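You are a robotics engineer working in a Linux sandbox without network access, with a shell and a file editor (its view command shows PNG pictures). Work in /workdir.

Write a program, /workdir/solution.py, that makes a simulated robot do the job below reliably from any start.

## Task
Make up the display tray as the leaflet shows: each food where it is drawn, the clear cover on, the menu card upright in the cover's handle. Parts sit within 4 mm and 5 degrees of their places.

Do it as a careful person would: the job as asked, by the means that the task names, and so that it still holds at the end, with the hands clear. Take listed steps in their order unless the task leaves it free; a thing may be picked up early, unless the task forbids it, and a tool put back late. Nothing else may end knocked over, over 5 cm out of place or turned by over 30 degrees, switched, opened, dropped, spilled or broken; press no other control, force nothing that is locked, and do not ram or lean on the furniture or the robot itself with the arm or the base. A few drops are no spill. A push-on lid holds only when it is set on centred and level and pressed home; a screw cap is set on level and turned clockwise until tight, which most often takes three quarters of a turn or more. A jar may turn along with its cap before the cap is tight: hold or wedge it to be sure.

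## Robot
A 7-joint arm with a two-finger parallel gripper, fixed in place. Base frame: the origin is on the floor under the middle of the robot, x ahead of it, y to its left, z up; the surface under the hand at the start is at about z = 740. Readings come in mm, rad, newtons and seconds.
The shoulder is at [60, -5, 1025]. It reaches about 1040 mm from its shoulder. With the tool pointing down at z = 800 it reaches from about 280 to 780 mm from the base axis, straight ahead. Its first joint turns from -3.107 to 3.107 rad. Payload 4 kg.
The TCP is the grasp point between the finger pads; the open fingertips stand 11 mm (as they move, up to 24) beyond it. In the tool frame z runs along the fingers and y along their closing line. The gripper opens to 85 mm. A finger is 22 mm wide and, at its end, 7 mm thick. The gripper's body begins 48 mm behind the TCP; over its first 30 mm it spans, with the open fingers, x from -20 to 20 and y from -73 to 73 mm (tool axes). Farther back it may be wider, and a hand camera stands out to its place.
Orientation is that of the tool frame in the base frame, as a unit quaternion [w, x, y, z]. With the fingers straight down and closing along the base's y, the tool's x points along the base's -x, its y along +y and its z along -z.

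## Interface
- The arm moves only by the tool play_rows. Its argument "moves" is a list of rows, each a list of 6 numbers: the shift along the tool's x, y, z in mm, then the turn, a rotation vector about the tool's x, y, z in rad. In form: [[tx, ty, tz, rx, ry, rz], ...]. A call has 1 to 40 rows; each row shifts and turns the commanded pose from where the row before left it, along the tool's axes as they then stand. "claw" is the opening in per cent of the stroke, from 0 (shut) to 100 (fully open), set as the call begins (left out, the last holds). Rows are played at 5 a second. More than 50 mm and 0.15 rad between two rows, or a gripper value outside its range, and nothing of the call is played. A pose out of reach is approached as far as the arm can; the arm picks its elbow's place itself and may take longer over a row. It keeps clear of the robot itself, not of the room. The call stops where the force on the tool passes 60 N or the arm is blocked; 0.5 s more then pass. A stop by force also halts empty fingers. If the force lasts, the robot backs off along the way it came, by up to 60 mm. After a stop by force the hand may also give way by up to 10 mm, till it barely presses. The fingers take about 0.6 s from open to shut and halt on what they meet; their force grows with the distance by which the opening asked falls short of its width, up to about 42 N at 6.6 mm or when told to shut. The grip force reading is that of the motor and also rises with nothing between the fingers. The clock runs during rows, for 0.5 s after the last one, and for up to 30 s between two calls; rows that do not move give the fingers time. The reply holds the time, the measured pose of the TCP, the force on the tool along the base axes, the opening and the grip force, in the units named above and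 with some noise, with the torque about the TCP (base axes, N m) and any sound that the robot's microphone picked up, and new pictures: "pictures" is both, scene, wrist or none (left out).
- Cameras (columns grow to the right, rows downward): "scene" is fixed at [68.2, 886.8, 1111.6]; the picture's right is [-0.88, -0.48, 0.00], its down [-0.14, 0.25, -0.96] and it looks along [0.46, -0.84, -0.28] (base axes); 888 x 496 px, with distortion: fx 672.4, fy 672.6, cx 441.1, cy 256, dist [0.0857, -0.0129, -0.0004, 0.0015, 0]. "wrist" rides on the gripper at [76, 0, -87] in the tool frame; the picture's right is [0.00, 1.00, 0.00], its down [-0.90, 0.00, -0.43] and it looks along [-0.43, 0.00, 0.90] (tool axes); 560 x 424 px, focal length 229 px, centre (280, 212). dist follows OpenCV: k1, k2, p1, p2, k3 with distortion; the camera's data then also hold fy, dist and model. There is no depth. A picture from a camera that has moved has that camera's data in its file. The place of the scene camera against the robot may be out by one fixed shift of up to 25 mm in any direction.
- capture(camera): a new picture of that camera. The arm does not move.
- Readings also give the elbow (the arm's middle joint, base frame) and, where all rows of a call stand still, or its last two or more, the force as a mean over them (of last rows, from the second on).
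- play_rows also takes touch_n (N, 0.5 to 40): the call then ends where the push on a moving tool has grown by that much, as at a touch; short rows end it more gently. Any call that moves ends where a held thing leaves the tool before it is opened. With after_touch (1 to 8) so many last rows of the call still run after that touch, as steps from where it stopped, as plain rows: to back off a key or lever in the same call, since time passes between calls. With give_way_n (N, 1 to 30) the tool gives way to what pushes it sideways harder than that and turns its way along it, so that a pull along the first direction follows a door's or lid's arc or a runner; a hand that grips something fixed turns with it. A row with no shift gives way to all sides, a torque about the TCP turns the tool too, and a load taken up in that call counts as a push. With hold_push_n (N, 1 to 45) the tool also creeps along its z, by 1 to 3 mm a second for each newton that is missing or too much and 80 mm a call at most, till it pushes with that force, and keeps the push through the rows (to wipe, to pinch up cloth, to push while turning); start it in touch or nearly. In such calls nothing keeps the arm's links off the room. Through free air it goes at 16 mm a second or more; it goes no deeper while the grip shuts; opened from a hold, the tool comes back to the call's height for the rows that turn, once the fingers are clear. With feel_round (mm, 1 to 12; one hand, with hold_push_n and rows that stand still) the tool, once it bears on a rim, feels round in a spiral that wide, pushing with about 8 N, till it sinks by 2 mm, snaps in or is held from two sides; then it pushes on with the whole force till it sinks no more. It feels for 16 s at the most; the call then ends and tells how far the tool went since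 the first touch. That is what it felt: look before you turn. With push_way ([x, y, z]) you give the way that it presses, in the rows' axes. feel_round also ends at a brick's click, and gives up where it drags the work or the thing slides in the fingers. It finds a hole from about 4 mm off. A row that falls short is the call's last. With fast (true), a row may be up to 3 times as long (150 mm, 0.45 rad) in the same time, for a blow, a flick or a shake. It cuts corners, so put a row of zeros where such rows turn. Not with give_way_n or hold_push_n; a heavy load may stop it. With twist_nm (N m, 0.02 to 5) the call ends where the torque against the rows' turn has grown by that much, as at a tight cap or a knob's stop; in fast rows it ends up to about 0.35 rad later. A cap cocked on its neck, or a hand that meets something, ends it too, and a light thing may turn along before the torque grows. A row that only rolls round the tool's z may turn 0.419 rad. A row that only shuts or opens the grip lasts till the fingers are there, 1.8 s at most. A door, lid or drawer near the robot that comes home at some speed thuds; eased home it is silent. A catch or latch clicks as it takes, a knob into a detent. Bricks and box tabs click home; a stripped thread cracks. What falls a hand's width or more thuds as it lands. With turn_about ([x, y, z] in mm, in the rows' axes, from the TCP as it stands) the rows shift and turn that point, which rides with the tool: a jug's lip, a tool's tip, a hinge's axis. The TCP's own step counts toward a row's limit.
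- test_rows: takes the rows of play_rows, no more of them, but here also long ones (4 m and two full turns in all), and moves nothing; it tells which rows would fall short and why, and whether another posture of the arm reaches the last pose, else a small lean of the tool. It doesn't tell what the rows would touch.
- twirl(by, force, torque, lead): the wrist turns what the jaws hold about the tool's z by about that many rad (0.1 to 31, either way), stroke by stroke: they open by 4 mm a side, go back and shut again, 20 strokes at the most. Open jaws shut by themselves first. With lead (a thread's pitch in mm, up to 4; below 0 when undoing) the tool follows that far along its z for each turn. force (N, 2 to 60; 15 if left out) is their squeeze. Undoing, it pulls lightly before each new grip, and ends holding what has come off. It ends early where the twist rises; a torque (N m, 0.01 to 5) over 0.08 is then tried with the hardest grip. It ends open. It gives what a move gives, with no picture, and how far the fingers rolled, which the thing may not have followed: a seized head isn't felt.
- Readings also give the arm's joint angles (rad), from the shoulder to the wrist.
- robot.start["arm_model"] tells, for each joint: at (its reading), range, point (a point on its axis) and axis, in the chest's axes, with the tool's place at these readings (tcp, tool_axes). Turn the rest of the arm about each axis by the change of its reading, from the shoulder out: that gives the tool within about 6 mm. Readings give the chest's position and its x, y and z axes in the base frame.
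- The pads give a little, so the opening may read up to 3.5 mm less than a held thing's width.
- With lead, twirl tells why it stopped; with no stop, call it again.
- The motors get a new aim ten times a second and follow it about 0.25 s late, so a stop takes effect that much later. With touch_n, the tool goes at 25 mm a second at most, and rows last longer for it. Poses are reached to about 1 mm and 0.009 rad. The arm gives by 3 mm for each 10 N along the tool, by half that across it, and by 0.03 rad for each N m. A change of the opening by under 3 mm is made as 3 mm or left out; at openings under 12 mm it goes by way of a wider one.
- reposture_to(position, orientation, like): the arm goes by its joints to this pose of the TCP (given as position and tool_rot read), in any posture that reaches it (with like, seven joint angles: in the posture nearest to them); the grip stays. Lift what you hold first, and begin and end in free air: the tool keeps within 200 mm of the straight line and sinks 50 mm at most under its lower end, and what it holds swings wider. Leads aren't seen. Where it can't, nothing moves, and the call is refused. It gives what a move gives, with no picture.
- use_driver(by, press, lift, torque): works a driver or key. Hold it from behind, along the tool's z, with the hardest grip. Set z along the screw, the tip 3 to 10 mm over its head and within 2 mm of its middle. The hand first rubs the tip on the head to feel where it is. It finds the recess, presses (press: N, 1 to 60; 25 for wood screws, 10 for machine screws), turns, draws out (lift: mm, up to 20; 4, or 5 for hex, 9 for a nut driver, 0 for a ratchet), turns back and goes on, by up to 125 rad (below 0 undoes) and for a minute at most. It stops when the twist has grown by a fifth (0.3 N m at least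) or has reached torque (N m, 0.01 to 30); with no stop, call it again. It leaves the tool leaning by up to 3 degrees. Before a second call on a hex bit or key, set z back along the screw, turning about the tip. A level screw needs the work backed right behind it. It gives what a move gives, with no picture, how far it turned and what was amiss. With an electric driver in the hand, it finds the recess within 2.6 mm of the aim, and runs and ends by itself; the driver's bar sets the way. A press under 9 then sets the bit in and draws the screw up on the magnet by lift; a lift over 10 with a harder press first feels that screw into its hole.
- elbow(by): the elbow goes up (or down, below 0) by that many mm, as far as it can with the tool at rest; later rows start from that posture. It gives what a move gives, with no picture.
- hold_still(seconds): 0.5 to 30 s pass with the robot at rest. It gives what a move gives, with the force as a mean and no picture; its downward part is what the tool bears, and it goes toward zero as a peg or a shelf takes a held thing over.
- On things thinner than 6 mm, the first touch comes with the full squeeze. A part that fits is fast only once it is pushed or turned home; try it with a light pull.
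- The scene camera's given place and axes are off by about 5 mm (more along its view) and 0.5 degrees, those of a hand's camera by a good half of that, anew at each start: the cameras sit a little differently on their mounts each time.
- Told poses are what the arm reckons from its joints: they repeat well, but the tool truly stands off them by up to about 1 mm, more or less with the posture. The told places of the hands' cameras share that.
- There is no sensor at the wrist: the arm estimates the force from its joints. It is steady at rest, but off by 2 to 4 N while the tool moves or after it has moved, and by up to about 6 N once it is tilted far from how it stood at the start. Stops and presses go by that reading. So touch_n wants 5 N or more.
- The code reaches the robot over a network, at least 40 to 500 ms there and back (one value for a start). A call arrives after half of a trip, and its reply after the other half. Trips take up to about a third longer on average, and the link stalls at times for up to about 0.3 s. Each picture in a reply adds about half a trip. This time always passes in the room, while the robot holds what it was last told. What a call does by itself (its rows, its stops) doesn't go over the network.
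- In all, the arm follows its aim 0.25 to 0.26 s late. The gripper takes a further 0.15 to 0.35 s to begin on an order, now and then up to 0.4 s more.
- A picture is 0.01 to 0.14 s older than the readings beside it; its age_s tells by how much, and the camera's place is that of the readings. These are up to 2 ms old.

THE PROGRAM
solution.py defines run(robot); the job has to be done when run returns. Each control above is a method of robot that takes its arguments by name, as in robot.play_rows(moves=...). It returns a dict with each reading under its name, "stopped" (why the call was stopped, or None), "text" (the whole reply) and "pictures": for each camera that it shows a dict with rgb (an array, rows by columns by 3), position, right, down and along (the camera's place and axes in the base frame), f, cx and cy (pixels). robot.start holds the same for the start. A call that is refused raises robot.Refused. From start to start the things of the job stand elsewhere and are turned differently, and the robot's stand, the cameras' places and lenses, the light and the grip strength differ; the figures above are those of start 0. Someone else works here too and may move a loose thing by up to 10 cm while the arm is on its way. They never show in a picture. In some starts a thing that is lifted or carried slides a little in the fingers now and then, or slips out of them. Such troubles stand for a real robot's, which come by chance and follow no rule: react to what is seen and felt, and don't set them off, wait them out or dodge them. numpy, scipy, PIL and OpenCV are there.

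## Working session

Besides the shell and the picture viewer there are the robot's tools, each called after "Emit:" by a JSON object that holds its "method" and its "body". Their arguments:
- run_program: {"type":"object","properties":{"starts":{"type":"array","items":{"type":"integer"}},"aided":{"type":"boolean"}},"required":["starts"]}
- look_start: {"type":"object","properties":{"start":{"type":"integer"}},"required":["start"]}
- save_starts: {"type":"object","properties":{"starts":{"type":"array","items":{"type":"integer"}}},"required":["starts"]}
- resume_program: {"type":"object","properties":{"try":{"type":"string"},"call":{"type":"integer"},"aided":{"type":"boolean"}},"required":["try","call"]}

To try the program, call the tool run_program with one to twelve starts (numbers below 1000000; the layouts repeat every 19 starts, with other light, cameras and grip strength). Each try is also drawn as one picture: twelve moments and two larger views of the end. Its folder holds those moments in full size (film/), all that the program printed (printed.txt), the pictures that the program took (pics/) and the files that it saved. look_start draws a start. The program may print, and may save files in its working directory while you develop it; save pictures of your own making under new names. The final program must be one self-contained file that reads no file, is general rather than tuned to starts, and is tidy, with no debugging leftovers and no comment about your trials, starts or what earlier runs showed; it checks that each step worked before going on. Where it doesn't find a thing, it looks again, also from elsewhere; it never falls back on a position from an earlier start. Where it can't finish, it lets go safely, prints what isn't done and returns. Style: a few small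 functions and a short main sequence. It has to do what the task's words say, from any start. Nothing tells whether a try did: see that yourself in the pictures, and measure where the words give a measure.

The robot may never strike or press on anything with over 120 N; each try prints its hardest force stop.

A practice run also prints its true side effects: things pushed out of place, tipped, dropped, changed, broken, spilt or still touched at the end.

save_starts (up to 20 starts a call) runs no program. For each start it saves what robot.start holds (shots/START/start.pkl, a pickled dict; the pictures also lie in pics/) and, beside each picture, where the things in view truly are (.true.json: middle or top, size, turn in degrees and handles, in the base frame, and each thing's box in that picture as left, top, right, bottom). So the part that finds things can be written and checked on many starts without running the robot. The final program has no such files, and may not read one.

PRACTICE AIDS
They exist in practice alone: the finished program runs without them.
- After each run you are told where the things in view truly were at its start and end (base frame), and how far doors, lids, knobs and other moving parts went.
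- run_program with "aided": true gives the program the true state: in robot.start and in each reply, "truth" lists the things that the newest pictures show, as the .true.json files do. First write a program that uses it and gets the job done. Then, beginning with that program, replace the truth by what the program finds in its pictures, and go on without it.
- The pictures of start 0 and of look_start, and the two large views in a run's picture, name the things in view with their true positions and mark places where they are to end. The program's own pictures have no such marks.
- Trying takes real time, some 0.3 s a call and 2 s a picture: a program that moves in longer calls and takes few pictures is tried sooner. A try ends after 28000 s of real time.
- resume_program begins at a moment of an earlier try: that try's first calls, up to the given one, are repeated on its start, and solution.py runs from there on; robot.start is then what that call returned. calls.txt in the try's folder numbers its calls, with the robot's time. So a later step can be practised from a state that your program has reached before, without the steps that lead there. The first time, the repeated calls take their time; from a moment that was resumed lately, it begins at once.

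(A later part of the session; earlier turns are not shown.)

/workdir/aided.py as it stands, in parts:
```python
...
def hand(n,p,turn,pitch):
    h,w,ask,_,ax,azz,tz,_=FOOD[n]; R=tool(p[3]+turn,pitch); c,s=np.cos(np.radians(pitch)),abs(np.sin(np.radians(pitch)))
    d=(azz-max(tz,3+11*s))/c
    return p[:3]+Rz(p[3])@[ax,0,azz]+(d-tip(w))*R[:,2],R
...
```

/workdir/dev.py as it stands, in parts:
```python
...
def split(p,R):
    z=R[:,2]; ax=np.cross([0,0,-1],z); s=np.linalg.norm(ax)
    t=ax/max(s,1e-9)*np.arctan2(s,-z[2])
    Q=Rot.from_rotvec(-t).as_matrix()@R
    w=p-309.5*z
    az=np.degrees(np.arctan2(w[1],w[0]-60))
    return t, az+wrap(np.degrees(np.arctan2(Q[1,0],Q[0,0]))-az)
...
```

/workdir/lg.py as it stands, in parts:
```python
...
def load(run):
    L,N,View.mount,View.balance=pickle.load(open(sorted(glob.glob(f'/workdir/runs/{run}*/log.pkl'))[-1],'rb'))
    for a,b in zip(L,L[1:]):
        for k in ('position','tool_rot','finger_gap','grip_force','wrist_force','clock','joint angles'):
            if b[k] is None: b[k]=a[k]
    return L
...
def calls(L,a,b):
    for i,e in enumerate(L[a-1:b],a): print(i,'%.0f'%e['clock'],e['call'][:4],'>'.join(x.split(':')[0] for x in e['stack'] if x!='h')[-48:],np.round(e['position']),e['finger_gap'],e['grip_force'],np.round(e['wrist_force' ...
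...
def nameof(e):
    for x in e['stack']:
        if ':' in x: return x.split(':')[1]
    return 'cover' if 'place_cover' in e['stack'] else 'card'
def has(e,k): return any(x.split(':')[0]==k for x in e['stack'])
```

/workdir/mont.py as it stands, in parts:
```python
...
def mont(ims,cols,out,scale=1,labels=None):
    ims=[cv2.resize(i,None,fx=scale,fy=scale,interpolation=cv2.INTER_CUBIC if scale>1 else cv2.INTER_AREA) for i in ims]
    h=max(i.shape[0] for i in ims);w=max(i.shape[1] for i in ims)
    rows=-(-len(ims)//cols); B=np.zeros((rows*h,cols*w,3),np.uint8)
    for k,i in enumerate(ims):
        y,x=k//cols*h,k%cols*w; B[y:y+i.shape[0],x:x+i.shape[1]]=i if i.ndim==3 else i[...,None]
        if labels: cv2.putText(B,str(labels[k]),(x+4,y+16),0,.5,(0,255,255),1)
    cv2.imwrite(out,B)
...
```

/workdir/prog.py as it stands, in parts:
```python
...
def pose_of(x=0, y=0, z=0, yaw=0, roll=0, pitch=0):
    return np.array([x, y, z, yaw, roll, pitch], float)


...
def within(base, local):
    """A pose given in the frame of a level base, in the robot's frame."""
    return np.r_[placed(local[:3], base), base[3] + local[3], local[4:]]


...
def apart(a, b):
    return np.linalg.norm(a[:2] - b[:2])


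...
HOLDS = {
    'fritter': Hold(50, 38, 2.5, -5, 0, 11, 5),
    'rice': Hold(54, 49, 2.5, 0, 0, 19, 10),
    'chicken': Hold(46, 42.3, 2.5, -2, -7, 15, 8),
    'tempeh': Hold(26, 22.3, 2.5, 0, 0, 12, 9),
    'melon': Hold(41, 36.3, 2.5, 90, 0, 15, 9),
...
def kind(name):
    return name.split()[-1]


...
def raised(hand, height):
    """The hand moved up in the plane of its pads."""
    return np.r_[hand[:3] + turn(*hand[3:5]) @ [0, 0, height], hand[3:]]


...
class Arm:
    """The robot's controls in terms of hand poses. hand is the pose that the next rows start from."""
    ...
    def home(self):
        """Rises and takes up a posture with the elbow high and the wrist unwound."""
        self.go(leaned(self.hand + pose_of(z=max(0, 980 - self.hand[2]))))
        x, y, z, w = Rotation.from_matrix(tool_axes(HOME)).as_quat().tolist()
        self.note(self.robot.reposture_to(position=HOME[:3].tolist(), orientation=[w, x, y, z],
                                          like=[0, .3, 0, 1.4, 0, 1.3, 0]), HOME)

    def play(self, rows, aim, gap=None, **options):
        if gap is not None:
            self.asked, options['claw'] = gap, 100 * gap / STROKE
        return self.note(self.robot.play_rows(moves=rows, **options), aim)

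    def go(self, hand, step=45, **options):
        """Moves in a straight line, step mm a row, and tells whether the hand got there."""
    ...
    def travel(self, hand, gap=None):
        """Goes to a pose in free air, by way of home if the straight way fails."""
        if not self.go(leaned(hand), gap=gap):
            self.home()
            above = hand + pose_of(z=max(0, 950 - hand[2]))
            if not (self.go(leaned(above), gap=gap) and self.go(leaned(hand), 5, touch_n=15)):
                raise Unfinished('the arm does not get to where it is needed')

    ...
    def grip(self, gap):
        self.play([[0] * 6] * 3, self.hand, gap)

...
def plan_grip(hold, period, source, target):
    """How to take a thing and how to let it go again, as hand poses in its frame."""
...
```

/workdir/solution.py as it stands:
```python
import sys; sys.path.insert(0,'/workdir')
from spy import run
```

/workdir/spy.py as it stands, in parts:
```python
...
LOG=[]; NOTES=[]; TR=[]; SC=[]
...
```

```bash
cd /workdir && python -c "
from lg import *
L=load('027_start22'); calls(L,22,36); print(open('runs/027_start22/notes.txt').read()[:500]); ims=[]
for i in (23,25,32,34):
    e=L[i-1]
    if 'pic' in e: ims.append(e['pic']['rgb'][0:280,140:420,::-1])
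L=load('027_start36'); print([ (i,e['stack'][-3:]) for i,e in enumerate(L,1) if 'pic' in e and 165<i<220])
for i in (169,171,195,211):
    e=L[i-1]
    if 'pic' in e: ims.append(e['pic']['rgb'][0:280,140:420,::-1])
mont(ims,4,'v/a.png',1.4)
" | cut -c1-400
```

```text
22 59 capt >find_on_tray>find><genexpr>>spot>look_over>look [513. 305. 848.] 85.2 0.1 [1. 2. 0.] 
23 65 play place_food>move>pick_up>travel>go>play [578. 348. 830.] 63.9 0.1 [-1.  0. -1.] 
24 65 capt place_food>move>pick_up>look [578. 348. 830.] 63.9 0.1 [-1.  0. -1.] 
25 67 play place_food>move>pick_up>travel>go>play [578. 349. 815.] 63.9 0.1 [ 1. -1. -2.] 
26 70 play place_food>move>pick_up>lower>go>play [578. 349. 770.] 63.9 0.1 [ 0. -0. -1.] 
27 72 play place_food>move>pick_up>grip>play [578. 349. 770.] 53.2 0.0 [ 0. -0. -1.] 
28 73 play place_food>move>pick_up>grip>play [578. 349. 772.] 35.2 18.9 [-0. -0.  0.] 
29 76 play place_food>move>pick_up>grip>play [578. 349. 772.] 63.9 0.1 [ 0. -0. -2.] 
30 77 play place_food>move>pick_up>travel>go>play [578. 349. 831.] 63.9 0.2 [ 0.  0. -1.] 
31 80 play ind><genexpr>>spot>look_over>look>travel>go>play [515. 307. 847.] 63.9 0.1 [ 1.  1. -2.] 
32 80 capt >find_on_tray>find><genexpr>>spot>look_over>look [515. 307. 847.] 63.9 0.1 [ 1.  1. -2.] 
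33 84 play ind><genexpr>>spot>look_over>look>travel>go>play [497. 230. 847.] 63.9 0.0 [ 2. -0. -1.] 
34 84 capt >find_on_tray>find><genexpr>>spot>look_over>look [497. 230. 847.] 63.9 0.0 [ 2. -0. -1.] 
35 88 play _tray>find><genexpr>>guesses>survey>home>go>play [498. 230. 981.] 63.9 0.1 [ 1.  0. -3.] 
36 91 repo >find_on_tray>find><genexpr>>guesses>survey>home [ 450.   -0. 1080.] 63.9 0.1 [ 0.  1. -1.] 
12 survey 480
20 mount (-1.3 -0.9 8.4 0.3 0.3 0.3)
20 find tray (-2.3 -1.4 0.0 -0.4 0.0 0.0)
22 find fritter (-0.4 2.4 0.0 -0.5 0.0 0.0)
22 plan (175 -0 0) (175 -0 0)
30 move failed fritter 63.9
34 no fritter at (565 265)
46 survey 480
50 no fritter at (565 263)
52 no fritter at (569 272)
58 no fritter at (565 264)
70 survey 390
74 no fritter at (564 262)
76 no fritter at (569 271)
82 no fritter at (564 265)
[(167, ['spot:outer tempeh', 'look_over:outer tempeh', 'look']), (169, ['spot:melon', 'look_over:melon', 'look']), (171, ['move:melon', 'pick_up:melon', 'look']), (173, ['spot:melon', 'look_over:melon', 'look']), (175, ['move:melon', 'pick_up:melon', 'look']), (177, ['spot:melon', 'look_over:melon', 'look']), (179, ['move:melon', 'pick_up:melon', 'look']), (187, ['move:melon', 'carry', 'look']), (
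```

View /workdir/v/a.png

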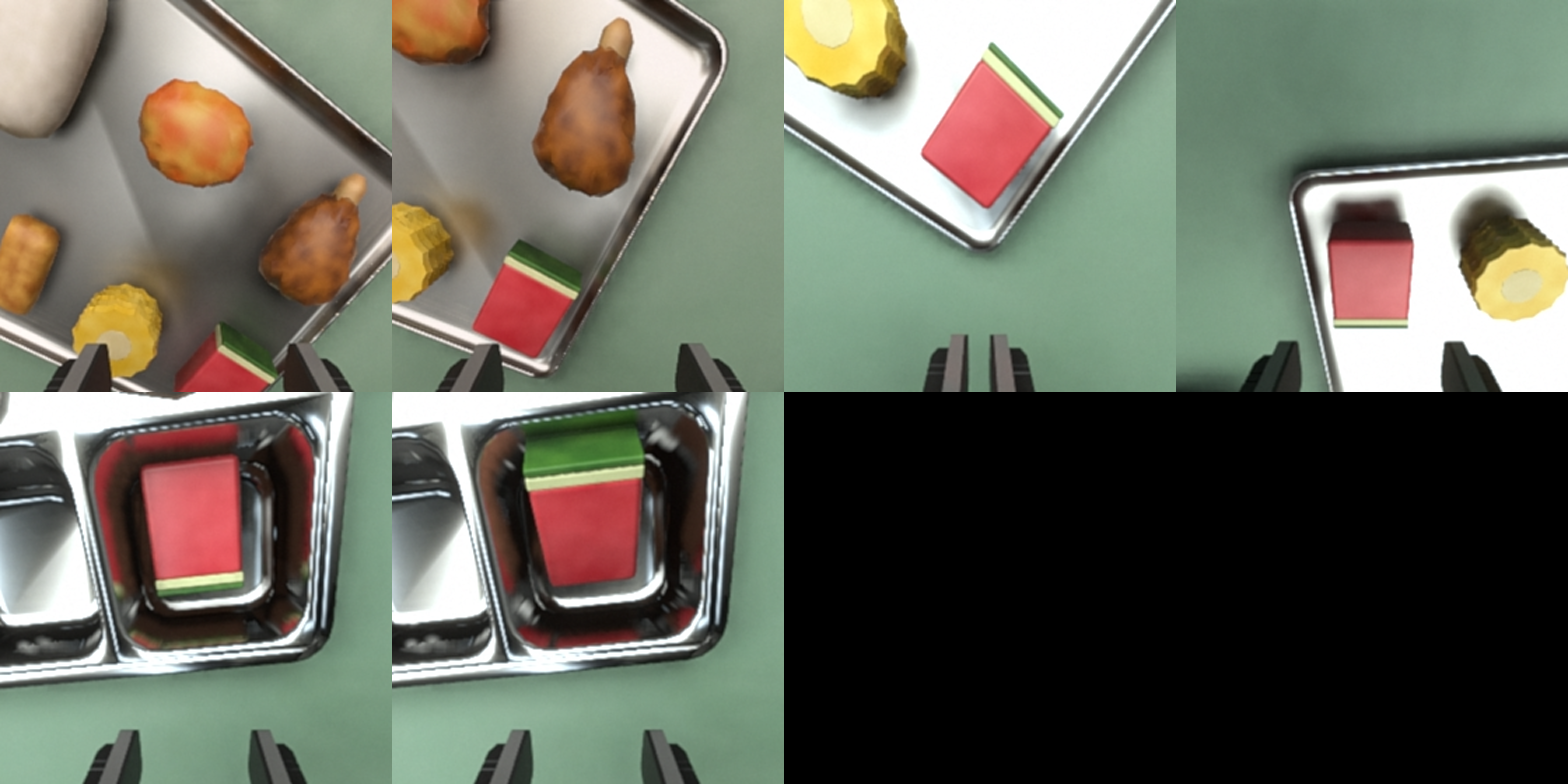

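```bash
cd /workdir && cat > t9.py <<'E'
from lg import *
import sys
R={}
for p in sorted(glob.glob('runs/02[2-9]*/log.pkl')+glob.glob('runs/0[3-9]*/log.pkl')):
    run=p.split('/')[1]
    if run[:3] in('024','025','026') or run[:3]<sys.argv[1]: continue
    L=load(run)
    for i,e in enumerate(L):
        if has(e,'pick_up') and has(e,'grip') and abs(e['kw']['claw']*.85-HOLDS[kind(nameof(e))].squeeze)<.1:
            R.setdefault(kind(nameof(e)),[]).append('%s:%.1f/%.1f'%(run[9:],e['finger_gap'],e['grip_force']))
for k,r in R.items(): print(k,HOLDS[k].squeeze,*r)
E
python t9.py 022; grep -n "fritter" exp.py aided.py | head -12; ls runs | head -60 | tr '\n' ' '
```

```text
fritter 38 19:40.3/5.1 21:40.1/6.9 33:40.8/5.5 19:40.7/5.4 21:40.1/7.1 33:40.8/6.1 20:40.2/7.4 21:40.8/6.0 22:35.2/18.9 25:40.4/5.5 33:40.8/6.0 36:40.3/6.4
rice 49 19:51.7/6.7 21:51.3/8.6 21:51.7/7.3 33:52.1/5.5 33:52.1/5.6 19:51.7/6.0 21:51.3/7.9 21:51.7/7.6 33:52.1/5.3 33:52.1/5.0 20:51.1/8.1 21:51.3/8.1 25:52.0/6.2 33:52.1/5.8 36:51.5/6.9
chicken 42.3 19:45.6/8.5 21:45.2/8.5 21:45.6/9.9 33:45.6/5.3 19:45.6/6.3 21:45.2/9.0 21:45.6/11.6 33:45.6/5.0 20:44.8/7.5 21:45.2/11.1 25:45.2/6.3 33:45.1/5.2 36:44.8/10.6
tempeh 22.3 21:24.8/7.9 21:24.8/8.9 33:24.5/3.8 33:25.2/4.6 19:24.3/5.5 19:24.7/6.3 21:24.8/7.7 21:24.8/7.5 21:24.8/7.4 21:22.8/1.4 21:22.8/1.9 21:22.4/0.5 33:24.7/5.6 33:24.7/5.3 20:24.8/8.3 20:24.8/7.3 21:24.8/9.0 21:24.8/9.3 25:25.2/6.6 25:24.8/6.1 33:25.2/4.8 33:25.2/4.9 36:24.3/10.2 36:24.3/9.5
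melon 36.3 19:38.8/5.8 33:39.1/5.6 20:38.1/9.8 21:38.8/8.1 25:38.8/6.6 33:39.1/6.5 36:38.7/6.4 36:38.4/7.2
corn 41 19:46.0/11.2 33:44.9/8.0 20:44.8/14.1 21:44.9/12.4 25:46.0/11.9 33:44.9/7.6 36:46.1/21.2
cover 0 19:22.0/24.1 20:22.0/43.7 21:22.4/33.9 25:22.0/24.7 33:25.2/17.8 33:25.2/19.7 33:24.5/20.1 36:22.1/36.8
card 0 19:2.7/18.7 20:2.8/38.6 21:2.7/28.7 25:2.8/19.9 33:3.1/14.7 36:3.2/24.4
aided.py:3:NAMES=dict(tray='display tray',rice='rice block',fritter='vegetable fritter',chicken='fried chicken piece',tempeh='tempeh finger',corn='corn round',melon='watermelon block',cover='clear tray cover',card='menu card',leaf='leaflet')
aided.py:5:FOOD=dict(rice=(38,54,49,0,0,19,10,2),fritter=(22,50,38,-5,0,11,5,1),chicken=(30,46,42.3,-2,-7,15,8,1),tempeh=(19,26,22.3,0,0,12,9,2),melon=(26,41,36.3,90,0,15,9,1),corn=(34,46,41,0,0,27,22,14))
aided.py:6:JOB=[('fritter',-13.3,43.7,90),('rice',-88,43,90),('chicken',83.7,44.5,150),('tempeh',-89,-42.5,0),('tempeh',-89,-66,0),('melon',89,-51,180),('corn',0,-51,180/14)]
002_start1 003_start0 004_start0 005_start0 006_start0 007_start0 007_start1 007_start3 007_start4 007_start5 008_start3 009_start0 009_start17 010_start11 010_start15 010_start17 011_start1 011_start11 011_start14 011_start15 011_start2 011_start6 012_start15 012_start6 013_start15 013_start6 014_start1 014_start15 015_start0 015_start1 015_start3 015_start4 015_start5 015_start6 015_start7 015_start8 016_start0 016_start1 016_start3 016_start4 016_start5 016_start8 017_start3 017_start4 017_start5 017_start7 017_start8 017_start9 018_start4 019_start10 019_start12 019_start13 019_start16 019_start18 019_start4 020_start11 020_start15 020_start16 020_start17 022_start19 
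```

```bash
cd /workdir && grep -n "gap\|squeeze\|grip" runs/00[4-8]*/printed.txt | grep -i "fritter" | head -30 | cut -c1-260; echo; for r in runs/004_start0 runs/005_start0 runs/006_start0; do head -c 1200 $r/printed.txt; echo; echo ---; done
```

```text
runs/005_start0/printed.txt:56:grip vegetable fritter 55 -> 55.2 0.1 [618.1, 392.5, 769.9] [-0.6, 1.0, 0.4]  {'mean force': [-0.74, 1.13, 0.31]}
runs/005_start0/printed.txt:57:grip vegetable fritter 52 -> 52.0 0.0 [618.1, 392.5, 769.9] [-0.7, 1.1, 0.3]  {'mean force': [-0.73, 1.13, 0.31]}
runs/005_start0/printed.txt:58:grip vegetable fritter 49 -> 49.2 0.6 [618.1, 392.5, 770.0] [-0.4, 0.9, 0.1]  {'mean force': [-0.56, 1.04, 0.2]}
runs/005_start0/printed.txt:59:grip vegetable fritter 46 -> 46.0 1.7 [618.2, 392.5, 770.3] [-0.1, 1.0, 0.6]  {'mean force': [-0.23, 1.04, 0.53]}
runs/005_start0/printed.txt:60:grip vegetable fritter 43 -> 43.6 3.2 [618.1, 392.6, 770.6] [-0.3, 1.0, 0.5]  {'mean force': [-0.2, 1.01, 0.71]}
runs/005_start0/printed.txt:61:grip vegetable fritter 0 -> 22.4 33.0 [618.3, 392.5, 772.5] [-1.0, 1.6, 2.4]  {'mean force': [-0.22, 1.65, 1.56]}

1.0001178034692098 [767.98990587 -48.00035725 740.        ] [0.50426343 0.00607335 0.86356263] [-0.01204384  0.99998637  0.        ]
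go [620 -48 980] err [ 0.2 -0.3 -0.7] [-0.14  0.12 -0.29] F [-1.1, 0.0, -1.0] gap 85.2 0.1 None
go [782.5 -47.8 963.1] err [-1.1  1.3  0.8] [ 0.3  -0.18  0.41] F [0.9, -0.9, -0.9] gap 85.2 0.1 None
go [ 809.2 -188.   847.4] err [ 1.3 -0.5  1.3] [ 0.07 -0.03 -0.12] F [1.9, 1.5, -1.3] gap 85.2 0.1 None
go [ 805.7 -194.2  841.2] err [-0.4  0.4 -0.2] [ 0.07 -0.03 -0.12] F [0.9, 2.2, -0.2] gap 85.2 0.0 None
go [ 810.1 -172.6  849.2] err [-0.7 -1.2 -0.9] [-0.5   0.12 -0.05] F [2.3, -0.6, -1.1] gap 85.2 0.1 None
go [ 808.9 -177.   847. ] err [-0.4  0.1  0.2] [ 0.17 -0.13 -0.06] F [2.4, 0.5, -1.7] gap 85.2 0.0 None
go [ 808.5 -172.1  846.4] err [0.7 0.1 0.3] [ 0.21 -0.03  0.09] F [1.9, 0.7, -2.3] gap 85.2 0.1 None
go [ 810.4 -194.4  849.2] err [-0.2  0.   0.5] [-0.05  0.38  0.08] F [2.0, 0.6, -1.2] gap 85.2 0.1 None
go [ 810.6 -193.7  849.6] err [ 0.4  0.  -0.3] [-0.3  -0.29  0.06] F [1.2, 1.5, -0.4] gap 85.2 0.0 None
go [ 809.8 -190.3  848.3] err [-0.3 -0.9 -0.4] [ 0.21 -0.03  0.09] F [2.6, 1.1, -0.4] gap 85.2 0.1 None
go [ 810.5 -181.5  849.7] err [0.1 0.7 
---
home [499.5, 0.1, 1049.6] [-0.049, 0.091, -0.049, 1.815, 0.003, 0.888, 0.002] 7.9
[499.8, -0.1, 1049.6] [0.0, 0.985, 0.001, 0.173]
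[499.8, -0.1, 1049.7] [0.0, 0.985, 0.001, 0.173]
[499.8, -0.1, 1049.7] [0.0, 0.985, 0.001, 0.173]
[499.8, -0.1, 1049.7] [0.0, 0.985, 0.001, 0.173]
[500.2, -40.4, 1050.0] [-0.001, 0.985, 0.001, 0.173]
[500.1, 0.3, 1049.7] [0.001, 0.985, 0.001, 0.173]
[500.1, -39.9, 1050.1] [-0.001, 0.985, 0.001, 0.173]
[499.9, 0.3, 1049.7] [0.001, 0.985, 0.001, 0.173]
[500.1, -39.8, 1049.9] [-0.002, 0.985, 0.001, 0.173]
[500.0, 0.3, 1049.9] [0.001, 0.985, 0.0, 0.173]
[500.1, 0.1, 1049.9] [0.0, 0.985, 0.001, 0.173]
[500.5, -0.9, 1049.8] [0.0, 0.985, 0.001, 0.173]
[499.8, -1.4, 1049.9] [0.0, 0.985, 0.001, 0.173]
[499.7, -1.4, 1049.9] [0.0, 0.985, 0.001, 0.173]
[499.7, -1.4, 1049.9] [0.0, 0.985, 0.001, 0.173]
[500.1, -2.0, 1049.9] [0.0, 0.985, 0.001, 0.173]
go  [604. 473. 850.] err [ 1.  -0.7  0.4] [ 0.1 -0.3 -0.1] F [0.0, 1.9, -1.4] gap 68.4 0.1 [ 0.7  1.3 -0.2  0.2  0.2  1.6 -0.6]  
go  [604.  473.  769.3] err [-0.5  0.9  0.4] [-0.   0.1 -0.1] F [-1.1, -0.1, 1.3] gap 68.4 0.1 [ 0.7  1.4 -0.2  0.4  0.2  1.4 -0.6]  
grip rice block 59 -> 59.2 0.1 [603.0, 473.8, 769.2] [-0.9
---
home [499.7, -0.6, 1050.1] [-0.052, 0.089, -0.051, 1.817, 0.003, 0.887, -0.002] 7.9

---
```

```bash
cd /workdir && cat > ex1.py <<'E'
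import sys; sys.path.insert(0,'/workdir')
import spy
from spy import *
def main(robot):
    arm=Arm(robot); arm.hand=arm.hand.copy()
    for g in (53.5,50,46.9,43.8,40.7,37.6,34.5,31):
        arm.grip(g); e=LOG[-1]; print(g,e['finger_gap'],e['grip_force'],e['position'],e['wrist_force'],e['clock'])
def run(robot): spy.run(robot,main)
E
echo "import sys; sys.path.insert(0,'/workdir')
from ex1 import run" > solution.py; python -c "
from lg import *
for r in ('027_start22','027_start20','027_start36'):
  L=load(r)
  for i in range(24,34):
    e=L[i]
    if has(e,'pick_up') and (has(e,'grip') or has(e,'lower')): print(r,i+1,e['clock'],e['kw'],e['position'],e['finger_gap'],e['grip_force'],e['wrist_force'])
"
```

```text
027_start22 26 69.6 {'touch_n': 10} [577.9, 349.1, 769.7] 63.9 0.1 [0.3, -0.3, -1.0]
027_start22 27 71.7 {'claw': 62.94117647058823} [578.0, 349.1, 770.0] 53.2 0.0 [0.2, -0.4, -1.1]
027_start22 28 73.3 {'claw': 44.705882352941174} [578.3, 349.1, 771.8] 35.2 18.9 [-0.2, -0.5, 0.3]
027_start22 29 75.5 {'claw': 75.29411764705883} [578.1, 349.0, 771.6] 63.9 0.1 [0.3, -0.2, -1.6]
027_start20 26 68.1 {'touch_n': 10} [601.2, 206.7, 770.3] 64.0 0.1 [-0.3, -0.3, -0.4]
027_start20 27 69.6 {'claw': 62.94117647058823} [601.2, 206.6, 770.4] 53.2 0.0 [-0.4, -0.3, -0.4]
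027_start20 28 71.2 {'claw': 44.705882352941174} [601.2, 206.7, 771.7] 40.2 7.4 [-0.1, 0.5, 2.5]
027_start36 26 70.8 {'touch_n': 10} [692.3, 217.9, 769.6] 64.0 0.0 [1.2, -0.4, 0.1]
027_start36 27 73.0 {'claw': 62.94117647058823} [692.3, 218.0, 769.9] 53.1 0.3 [1.3, -0.4, 0.1]
027_start36 28 74.7 {'claw': 44.705882352941174} [692.6, 217.9, 770.7] 40.3 6.4 [1.3, -0.2, 2.9]
```

Emit:
{"method": "resume_program", "body": {"try": "027_start22", "call": 26}}

```text
start 22: the program ran to its end; ended at 84 s after 8 calls; force stops 0; side effects: show fritter broken; show fritter is still touched; picture: runs/028_start22/film.png
truly, at the start (base frame, mm): display tray middle [595.0, -70.0, 763.0], turned -95.0 degrees; rice block middle [571.0, 429.0, 763.0], turned 1.0 degrees; vegetable fritter middle [576.0, 347.0, 755.0], turned -69.0 degrees; fried chicken piece middle [574.0, 266.0, 759.0], turned 8.0 degrees; tempeh finger middle [467.0, 446.0, 753.0], turned -1.0 degrees; tempeh finger middle [470.0, 393.0, 753.0], turned 4.0 degrees; corn round middle [469.0, 328.0, 761.0], turned -89.0 degrees; watermelon block middle [473.0, 257.0, 757.0], turned -93.0 degrees; clear tray cover middle [640.0, -391.0, 776.0], turned 98.0 degrees; menu card middle [783.0, 185.0, 778.0], turned -88.0 degrees
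truly, at the end (base frame, mm): display tray middle [595.0, -70.0, 763.0], turned -95.0 degrees; rice block middle [571.0, 429.0, 763.0], turned 1.0 degrees; vegetable fritter middle [577.0, 348.0, 755.0], turned -70.0 degrees; fried chicken piece middle [574.0, 266.0, 759.0], turned 8.0 degrees; tempeh finger middle [467.0, 446.0, 753.0], turned -1.0 degrees; tempeh finger middle [470.0, 393.0, 753.0], turned 4.0 degrees; corn round middle [469.0, 328.0, 761.0], turned -89.0 degrees; watermelon block middle [473.0, 257.0, 757.0], turned -93.0 degrees; clear tray cover middle [640.0, -391.0, 776.0], turned 98.0 degrees; menu card middle [783.0, 185.0, 778.0], turned -88.0 degrees; portion pan middle [521.0, 350.0, 746.0], turned -89.0 degrees; card stand middle [784.0, 185.0, 751.0], turned 2.0 degrees
53.5 53.2 0.1 [578.1, 349.2, 770.2] [0.5, -0.3, -1.0] 71.7
50 50.3 0.3 [578.1, 349.2, 770.2] [0.2, -0.4, -0.8] 72.9
46.9 46.4 1.9 [578.0, 349.2, 770.6] [0.1, -0.4, 0.0] 74.2
4 ! main ['main'] 3: the held thing left the tool; the commande [] (578 349 770) 44.0
43.8 44.0 1.6 [577.7, 349.0, 769.8] [0.6, -0.1, -1.5] 76.2
5 ! main ['main'] 3: the held thing left the tool; the commande [] (578 349 769) 41.7
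40.7 41.7 0.8 [577.7, 349.0, 769.3] [0.7, -0.4, -1.2] 78.1
6 ! main ['main'] 3: the held thing left the tool; the commande [] (578 349 769) 39.3
37.6 39.3 6.3 [577.7, 349.1, 769.1] [0.8, -0.4, -1.0] 79.9
7 ! main ['main'] 3: the held thing left the tool; the commande [] (578 349 769) 35.5
34.5 35.5 7.0 [577.5, 349.0, 768.7] [0.8, -0.1, -0.5] 82.0
8 ! main ['main'] 3: the held thing left the tool; the commande [] (577 349 769) 34.0
31 34.0 13.3 [577.4, 349.1, 768.8] [0.9, 0.1, -0.4] 84.3
```

```bash
cd /workdir && for r in runs/0{07,08,09,10,11,12,13,14,15,16,17,18,19,20}_*; do echo -n "$r $(grep -o "fritter=([^)]*)" $r/solution.py | head -1) : "; grep -i "fritter" $r/printed.txt | head -2 | cut -c1-130 | tr '\n' '|'; echo; done | cut -c6-220 | head -60
```

```text
007_start0  : vegetable fritter 50.0:50.0/0.0 48.8:49.2/0.7 47.6:47.6/0.7 46.4:46.8/1.1 45.2:44.8/1.8 44.0:44.0/2.4|
007_start1  : vegetable fritter 50.0:50.4/0.0 48.8:48.8/0.7 47.6:48.1/1.3 46.4:45.5/1.8 45.2:46.0/1.5 44.0:43.9/3.3 42.8:43.2/3.3 41.6:42.1/2.0 |
007_start3  : vegetable fritter 50.0:50.4/0.0 48.8:49.7/0.6 47.6:48.1/1.3 46.4:44.8/2.3 45.2:44.5/2.2 44.0:43.9/2.7 42.8:43.2/3.5 41.6:42.5/3.8 |
007_start4  : vegetable fritter 50.0:50.1/0.1 48.8:49.1/0.5 47.6:46.8/0.8 46.4:47.2/1.9 45.2:46.4/0.8 44.0:44.9/1.7 42.8:43.9/2.9 41.6:42.8/2.7 |
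007_start5  : vegetable fritter 50.0:50.3/0.1 48.8:48.8/0.0 47.6:48.1/0.6 46.4:45.1/1.4 45.2:45.9/1.5 44.0:44.8/2.0 42.8:43.7/3.2 41.6:42.2/3.2 |
008_start3  : 
009_start0  :   !go fritter:over [481.9 -32.2 829.3] err [ 61.9 189.3   6.4] F [-1.8, 0.2, 0.1] 48.8 [ 0.1  0.7 -0.4  1.6  0.3  0.9  0.1] stoppe|fritter turn 90 pitch 0 cost 2 (49.2, 2.3) (48.8, 1.7) in hand [ 0.  0
009_start17  : fritter turn 90 pitch 0 cost 3 (49.1, 3.3) (49.1, 2.1) in hand [ 0.  0. -1.  0.  0.] [ 0.   0.5 -2.   0.   0. ] F [0.8, -0.6, 5.1]|
010_start11  : 
010_start15  : 
010_start17  : 
011_start1  : fritter t-9 p0 (46.0, 2.4) (46.0, 1.4) (-0 1 -1 0 0) (-1 0 -2 0 0) F2 placed (-0 -0 0 0 0) tray (-1 0 0)|
011_start11  : fritter t180 p0 (46.0, 2.0) (46.0, 1.7) (0 -1 -2 1 0) (-2 -0 0 0 1) F4 placed (0 -2 0 1 0) tray (0 0 0)|
011_start14  :   !go fritter:over err [-1.  6. -0.] 42.8 stopped in row 9: the held thing left the tool; th|fritter t-9 p0 (46.5, 2.4) (42.8, 0.0) (0 0 0 0 0) (27 48 -61 -16 0) F1 placed (-59 -20 0 -17 0) tray (0 -1
011_start15  :   !go fritter:lift err [ 1. -0. -2.] 40.4 stopped in row 3: the held thing left the tool; th|fritter t-9 p0 (46.0, 1.6) (45.6, 0.0) (-1 -1 -10 -4 11) (-294 -24 -60 -146 0) F2 placed (70 287 1 -146 0) 
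011_start2  : fritter t171 p0 (46.5, 1.5) (46.5, 1.0) (-1 0 -1 -0 0) (0 -1 -1 -1 0) F3 placed (-2 1 0 -1 0) tray (1 0 0)|
011_start6  :   !go fritter:set err [ 0.  0. -0.] 49.3 stopped in row 5: the held thing left the tool; th|fritter t96 p3 (49.3, 1.9) (48.8, 1.1) (1 1 -2 -0 1) (0 2 -7 0 9) F1 placed (1 -0 0 0 0) tray (0 0 0)|
012_start15  : 
012_start6  : 
013_start15  : fritter|
013_start6  : fritter|
014_start1  : 
014_start15  : 
015_start0  : 
015_start1  : 
015_start3  : 
015_start4  : 
015_start5  : 
015_start6  : 
015_start7  : 
015_start8  : 
016_start0  : 
016_start1  : 
016_start3  : 
016_start4  : 
016_start5  : 
016_start8  : 
017_start3  : fritter t175 p0 (40.3, 6.7) (40.3, 6.7) (-0 1 -1 0 1) (-1 1 -2 0 1) F2 placed (0 -1 0 0 0) tray (0 0 0)|
017_start4  :   !go fritter:top err [  1. -89.  14.] 85.2 {'out of reach, approached as far as the arm can':|  !go fritter:hover err [-44. -28.  23.] 64.0 {'out of reach, approached as far as the arm can':|
017_start5  : fritter t175 p0 (40.3, 5.6) (40.3, 5.2) (-0 1 -1 0 0) (-1 0 -1 0 0) F2 placed (0 0 0 -1 0) tray (-1 0 0)|
017_start7  : fritter t175 p0 (40.3, 5.7) (40.3, 5.4) (-1 1 -1 0 0) (2 0 -1 -1 2) F2 placed (0 3 0 -1 0) tray (0 1 0)|
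017_start8  : fritter t-5 p0 (40.3, 7.4) (40.3, 6.8) (0 -1 -1 0 0) (2 -1 -2 0 0) F2 placed (0 -3 0 0 0) tray (1 0 0)|
017_start9  : fritter t175 p0 (40.8, 7.5) (40.4, 7.5) (-0 1 -1 0 0) (-0 0 0 0 0) F2 placed (0 0 0 0 0) tray (0 0 0)|
018_start4  : 
019_start10  : fritter t175 p0 (41.1, 7.4) (40.8, 6.4) (-0 1 -1 0 0) (-1 1 -2 0 0) F2 placed (1 -1 0 -1 0) tray (0 1 0)|
019_start12  : fritter t175 p0 (40.7, 6.5) (40.7, 6.3) (-0 1 -2 -0 0) (-2 0 0 0 0) F4 placed (-0 0 0 0 0) tray (-1 0 0)|
019_start13  : fritter t175 p0 (40.8, 5.5) (40.8, 4.8) (0 1 -2 0 0) (-2 1 -1 -0 0) F2 placed (-0 -0 0 -1 0) tray (-1 0 0)|
019_start16  : fritter t-5 p0 (40.8, 7.2) (40.8, 7.1) (1 0 0 0 0) (0 1 0 0 0) F1 placed (-1 -0 0 0 0) tray (0 0 0)|
019_start18  : fritter t175 p0 (40.8, 6.5) (40.8, 6.4) (0 0 -1 0 0) (0 0 -2 0 1) F4 placed (0 0 0 0 0) tray (-1 0 0)|
019_start4  : fritter t-5 p0 (40.8, 6.5) (40.8, 6.6) (-1 -1 -1 0 0) (-4 -1 -2 -1 2) F0 placed (1 4 0 -1 0) tray (1 0 0)|
020_start11  : 
020_start15  : 
020_start16  : 
020_start17  : 
```

```bash
cd /workdir && for r in runs/01[234]_*; do echo "$r"; head -c 900 $r/printed.txt; echo; done; cat runs/013_start6/solution.py | head -40; cat exp.py | head -40
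```

```text
runs/012_start15
['stopped', 'text', 'every row is in reach', 'truth', 'pictures'] every row is in reach
['stopped', 'text', 'taken', 'truth', 'pictures']
Traceback (most recent call last):
  File "solution.py", line 12, in run
    trace.t=r['clock']
            ~^^^^^^^^^
KeyError: 'clock'

runs/012_start6
['stopped', 'text', 'every row is in reach', 'truth', 'pictures'] every row is in reach
['stopped', 'text', 'taken', 'truth', 'pictures']
Traceback (most recent call last):
  File "solution.py", line 12, in run
    trace.t=r['clock']
            ~^^^^^^^^^
KeyError: 'clock'

runs/013_start15
40  1.7:39.6/0.0 3.1:39.6/0.1 4.5:39.6/0.0 5.8:39.6/0.1 
29.5  1.3:29.6/0.0 2.7:29.6/0.0 4.1:29.6/0.0 5.5:29.6/0.1 
24.4  1.4:24.8/0.0 2.8:24.8/0.0 4.1:24.8/0.1 5.5:24.8/0.0 
28  1.5:27.6/0.1 2.8:27.6/0.1 4.3:27.6/0.0 5.7:27.6/0.0 
26  1.1:27.6/0.1 2.5:27.6/0.2 3.8:27.6/0.0 5.1:27.6/0.0 
25  1.6:24.8/0.1 2.9:24.8/0.2 4.3:24.8/0.0 5.7:24.8/0.0 
40 mv 1.5:40.8/0.1 2.9:40.8/0.1 4.2:40.8/0.0 5.6:40.8/0.1 
29.5 mv 1.6:29.6/0.0 2.9:29.6/0.1 4.3:29.6/0.1 5.7:29.6/0.0 
24.4 mv 1.6:24.8/0.1 3.0:24.8/0.0 4.3:24.8/0.1 5.6:24.8/0.0 
28 mv 1.6:27.6/0.0 2.9:27.6/0.2 4.4:27.6/0.0 5.8:27.6/0.1 
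26 mv 1.0:27.6/0.1 2.4:27.6/0.0 3.8:27.6/0.1 5.2:27.6/0.1 
25 mv 1.6:24.8/0.0 3.0:24.8/0.0 4.3:24.8/0.0 5.7:24.8/0.1 
tempeh
29.5  1.5:29.6/0.1 2.8:29.6/0.0 
24.4  1.4:24.4/21.5 2.8:25.6/3.4 4.2:25.6/3.3 5.5:25.6/2.9 6.9:25.6/3.1 8.3:25.6/3.2 9.6:25.6/2.7 
None mv 0.9:25.6/3.0 2.3:25.6/2.9 3.7:25.6/2.9 5.0:25.6/3
runs/013_start6
40  1.6:40.5/0.1 2.9:40.5/0.0 4.1:40.5/0.1 5.4:40.5/0.1 
29.5  1.4:29.7/0.2 2.6:29.7/0.0 3.9:29.7/0.0 5.2:29.7/0.0 
24.4  1.3:24.4/0.1 2.6:24.4/0.0 3.9:24.4/0.0 5.1:24.4/0.0 
28  1.5:27.5/0.2 2.7:27.5/0.1 4.0:27.5/0.0 5.3:27.5/0.0 
26  0.9:27.5/0.1 2.2:27.5/0.1 3.5:27.5/0.1 4.7:27.5/0.1 
25  1.5:24.4/0.0 2.8:24.4/0.0 4.0:24.4/0.1 5.3:24.4/0.1 
40 mv 1.5:40.5/0.0 2.7:40.5/0.1 4.0:40.5/0.0 5.3:40.5/0.1 
29.5 mv 1.4:29.7/0.1 2.7:29.7/0.1 3.9:29.7/0.1 5.2:29.7/0.1 
24.4 mv 1.5:24.4/0.0 2.8:24.4/0.1 4.0:24.4/0.0 5.3:24.4/0.0 
28 mv 1.4:27.5/0.0 2.7:27.5/0.0 3.9:27.5/0.1 5.2:27.5/0.0 
26 mv 0.9:27.5/0.0 2.2:27.5/0.1 3.5:27.5/0.0 4.8:27.5/0.0 
25 mv 1.5:24.4/0.0 2.8:24.4/0.0 4.1:24.4/0.1 5.3:24.4/0.1 
tempeh
29.5  1.4:29.7/0.0 2.7:29.7/0.1 
24.4  1.2:25.3/1.6 2.4:25.3/1.0 3.7:25.3/1.6 5.0:25.3/1.7 6.3:25.3/1.4 7.5:25.3/1.2 8.8:25.3/1.7 
None mv 0.9:25.3/1.4 2.2:25.3/1.6 3.5:25.3/1.6 4.7:25.3/1.
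runs/014_start1
tem 25.2 1.2s 25.5/0 | 1.1s 25.5/0 | 1.2s 25.5/1 | 1.4s 25.5/2 | 1.2s 25.5/0 | 1.3s 25.5/0
tem 24.8 1.0s 25.5/2 | 1.1s 25.5/1 | 1.2s 25.3/2 | 1.1s 25.5/1 | 1.2s 25.5/1 | 1.3s 25.3/2
tem 24.4 1.2s 25.3/3 | 1.0s 24.4/25>33.1/0! | 1.2s 24.8/1 | 1.0s 24.8/0 | 1.2s 24.8/0 | 1.0s 24.8/0
tem 24 1.2s 25.3/4 | 1.2s 25.3/3 | 1.2s 25.3/4 | 1.2s 25.3/3 | 1.0s 25.3/4 | 1.2s 25.3/4
tem 23.5 1.2s 25.3/6 | 1.2s 25.3/4 | 1.4s 24.8/8 | 1.0s 25.3/5 | 1.9s 25.3/5 | 2.0s 25.3/5
fri 47 1.2s 47.6/1 | 2.5s 47.6/0! | 1.9s 48.8/5!>47.6/1 | 1.0s 47.6/1 | 1.4s 46.0/2 | 1.3s 47.1/1
fri 46 1.0s 46.7/1 | 1.0s 45.5/13>46.5/1! | 1.0s 46.5/1 | 1.2s 45.3/2 | 1.2s 46.5/2 | 2.1s 46.7/1!
fri 45 1.2s 44.4/3 | 1.2s 44.9/2 | 1.0s 45.3/2 | 1.2s 45.3/2 | 1.2s 45.5/2 | 1.2s 44.4/16>47.1/0!
fri 44 1.2s 44.4/1>44.9/2 | 1.0s 44.4/2 | 1.2s 44.9/2 | 1.2s 44.4/2 | 1.2s 44.9/2 | 1.6s 44.9/2
mel 40.4 1.2s 40.7/1 | 1.0s 40.7/1 | 1.2s 40.7/
runs/014_start15
tem 25.2 1.5s 26.0/0 | 1.5s 25.6/1 | 1.4s 26.0/1 | 1.6s 25.6/2 | 1.3s 26.0/0 | 1.6s 25.6/2
tem 24.8 1.3s 25.6/2 | 1.2s 25.6/2 | 1.5s 26.0/1 | 1.6s 25.6/2 | 1.5s 25.6/3 | 1.5s 25.6/3
tem 24.4 1.5s 25.6/3 | 1.5s 25.6/2 | 1.5s 25.6/3 | 1.5s 25.6/2 | 1.6s 25.6/3 | 1.7s 25.6/2
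tem 24 2.4s 24.1/1>24.8/2! | 1.5s 24.8/1 | 1.4s 24.8/2 | 1.4s 24.4/2 | 1.5s 24.8/1 | 1.5s 24.8/2
tem 23.5 1.3s 24.4/2 | 1.6s 24.4/3 | 1.5s 24.4/3 | 1.5s 24.4/3 | 1.6s 24.4/2 | 1.6s 24.4/2
fri 47 1.4s 45.6/17>47.2/0! | 1.5s 47.6/1 | 2.0s 57.2/0!>46.4/1 | 1.5s 44.9/19>48.4/0! | 1.4s 47.6/0 | 2.0s 47.6/1!>47.2/1
fri 46 1.5s 46.8/1>46.4/0! | 1.7s 46.8/1 | 1.6s 46.0/2 | 1.7s 56.0/2>46.8/1! | 1.5s 46.4/1 | 1.2s 46.8/1>46.4/1!
fri 45 1.4s 45.6/1 | 1.7s 45.2/2 | 1.4s 46.0/1>45.6/1 | 1.6s 44.9/1>45.2/2 | 1.5s 45.6/1 | 1.4s 43.9/10>45.6/1!
fri 44 1.5s 44.9/2 | 2.1s 43.9/2 | 1.7s 44.5/1 | 1.6s 38.4/9>45.2/1! | 1.5s 44.5/2 | 2.8s 4
import sys; sys.path.insert(0,'/workdir')
from aided import *
def run(robot):
    a=Arm(robot); a.loud=False
    a.home([450,0,1000],tool(0,0))
    def trace(gap,n=10,row=[0,0,0,0,0,0]):
        t0=trace.t; r=robot.play_rows(moves=[row],**({} if gap is None else dict(claw=gap/.85))); out=[r]
        for i in range(n): out.append(robot.hold_still(seconds=.5))
        trace.t=out[-1]['clock']; print(gap,'mv' if any(row) else '',' '.join('%.1f:%.1f/%.1f'%(q['clock']-t0,q['finger_gap'],q['grip_force']) for q in out),(r['stopped'] or '')[:40]); return out[-1]
    trace.t=a.r['clock']
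    for g in (40,29.5,24.4,28,26,25): trace(g,3)
    for g in (40,29.5,24.4,28,26,25): trace(g,3,[0,0,1,0,0,0])
    for n,k,row in (('tempeh',0,[0]*6),('tempeh',1,[1,0,0,0,0,0]),('fritter',0,[0]*6)):
        h,w,ask=FOOD[n][:3]
        if n=='fritter': FOOD[n]=(22,50,45,-9,0,11,5,1); w,ask=50,45
        p=get(a,n,np.array([t for t in a.truth if t['name']==NAMES[n]][k]['centre'])); P,R=hand(n,p,FOOD[n][3],0); a.note(robot.hold_still(seconds=.5)); a.go(P+[0,0,70],R,gap=w+14); r=a.go(P,R,step=15); trace.t=r['clock']; print(n)
        trace(w+3.5,1); trace(ask,6,row); trace(None,5,[0,0,-5,0,0,0]); trace(None,5,[0,0,5,0,0,0]); a.note(trace(w+10,1)); a.go(a.p+[0,0,70])
import sys; sys.path.insert(0,'/workdir')
from aided import *
NAMES['stand']='card stand'
def f(x): return '('+' '.join('%.0f'%t for t in x)+')'
def run(robot):
    a=Arm(robot); a.loud=False
    a.home([450,0,1080],tool(0,20))
    for z in (-30,20): a.go(np.array([60,0,1090])+Rz(z)@[480,0,0],tool(z,28),pictures='wrist',tag='survey')
    p=get(a,'card'); A=np.r_[p[:2],795]; best=None
    for y in (p[3],p[3]+180):
        for pitch in range(0,51,2):
            for roll in range(-24,25):
                R=Rz(y)@Rx(roll)@tool(0,pitch); P=A+(12-tip(3))*R[:,2]
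                c=(roll/3)**2+(pitch/15)**2+10*max(0,reach(P,R)-724)+max(0,rel(P,R)-135)
                if best is None or c<best[0]: best=(c,y,pitch,roll,P,R)
    c,y,pitch,roll,P,R=best; print('pitch',pitch,'roll',roll,'rel',rel(P,R))
    up=Rz(y)@Rx(roll)@[0,0,1]
    H=P+up*50; a.go(H+[0,0,40],lean(H+[0,0,40],R),gap=35); a.go(H,lean(H,R,728),pictures='wrist',tag='hover'); s0=get(a,'stand')
    a.go(P,R,step=10,pictures='wrist',tag='down'); print('down',f(get(a,'card')-p),f(get(a,'stand')-s0),f(a.p-P))
    r=a.go(P,R,gap=0,still=4,pictures='wrist',tag='grip'); print('grip',r['finger_gap'],f(r['wrist_force']),f(get(a,'card')-p),f(get(a,'stand')-s0))
    for h in (8,16,24,32,50):
        r=a.go(P+up*h,lean(P+up*h,R,728),step=4,pictures='wrist',tag='lift'); print(h,r['finger_gap'],f(r['wrist_force']),f(get(a,'card')-p),f(get(a,'stand')-s0))
    H=P+up*50-Rz(az(P))@[120,0,-60]; R=tool(y,pitch); r=a.go(H,lean(H,R,728),pictures='wrist',tag='away'); print('away',r['finger_gap'],f(a.p-H),f(get(a,'card')-np.r_[H-P+p[:3],p[3],0]))
    a.save()
```

```bash
cd /workdir && cat > ex1.py <<'E'
import sys; sys.path.insert(0,'/workdir')
from prog import *
def run(robot):
    arm=Arm(robot); arm.home(); hold=HOLDS['fritter']
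    def get():
        r=robot.capture(camera='wrist'); t=[t for t in r['truth'] if 'fritter' in t['name']]
        if not t: r=robot.capture(camera='scene'); t=[t for t in r['truth'] if 'fritter' in t['name']]
        t=t[0]; return pose_of(*t['centre'][:2],t['foot_top_z'][0],t['yaw']),t
    p,t=get(); print({k:v for k,v in t.items() if k not in('box',)})
    for proto in ((53.5,44),(53.5,46,42),(53.5,41),(53.5,46,39.5),(53.5,38)):
        out=[]
        for i in range(8):
            h=within(p,plan_grip(hold,360,p,p)[0])
            if apart(h,arm.hand)>5 or arm.hand[2]>h[2]+5: arm.travel(raised(h,60),62); arm.go(h,15)
            s=''
            for g in proto:
                arm.play([[0]*6]*3,arm.hand,g); r=arm.last
                if g<50: s+='%.0f/%.0f>'%(r['finger_gap'],r['grip_force'])
            way=[h,raised(h,8),raised(h,16),raised(h,25),raised(h,60),raised(h,60)+pose_of(y=40),raised(h,60),raised(h,20),raised(h,8),raised(h,1)]
            arm.play(list(map(row,way,way[1:])),way[-1]); r=arm.last; s+='%.0f/%.1f'%(r['finger_gap'],r['grip_force'])+('!'+r['stopped'][15:17] if r['stopped'] else '')
            arm.grip(56); out.append(s)
            if r['stopped'] or i==7: arm.travel(raised(h,60),62); p,t=get()
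        print(proto,*out,t.get('size'),[k for k in t if k not in('name','centre','size','yaw','tilt','box','foot_top_z')])
n0=Arm.note
def note(s,r,aim=None): s.last=r; return n0(s,r,aim)
Arm.note=note
E
```

```text
(no output)
```

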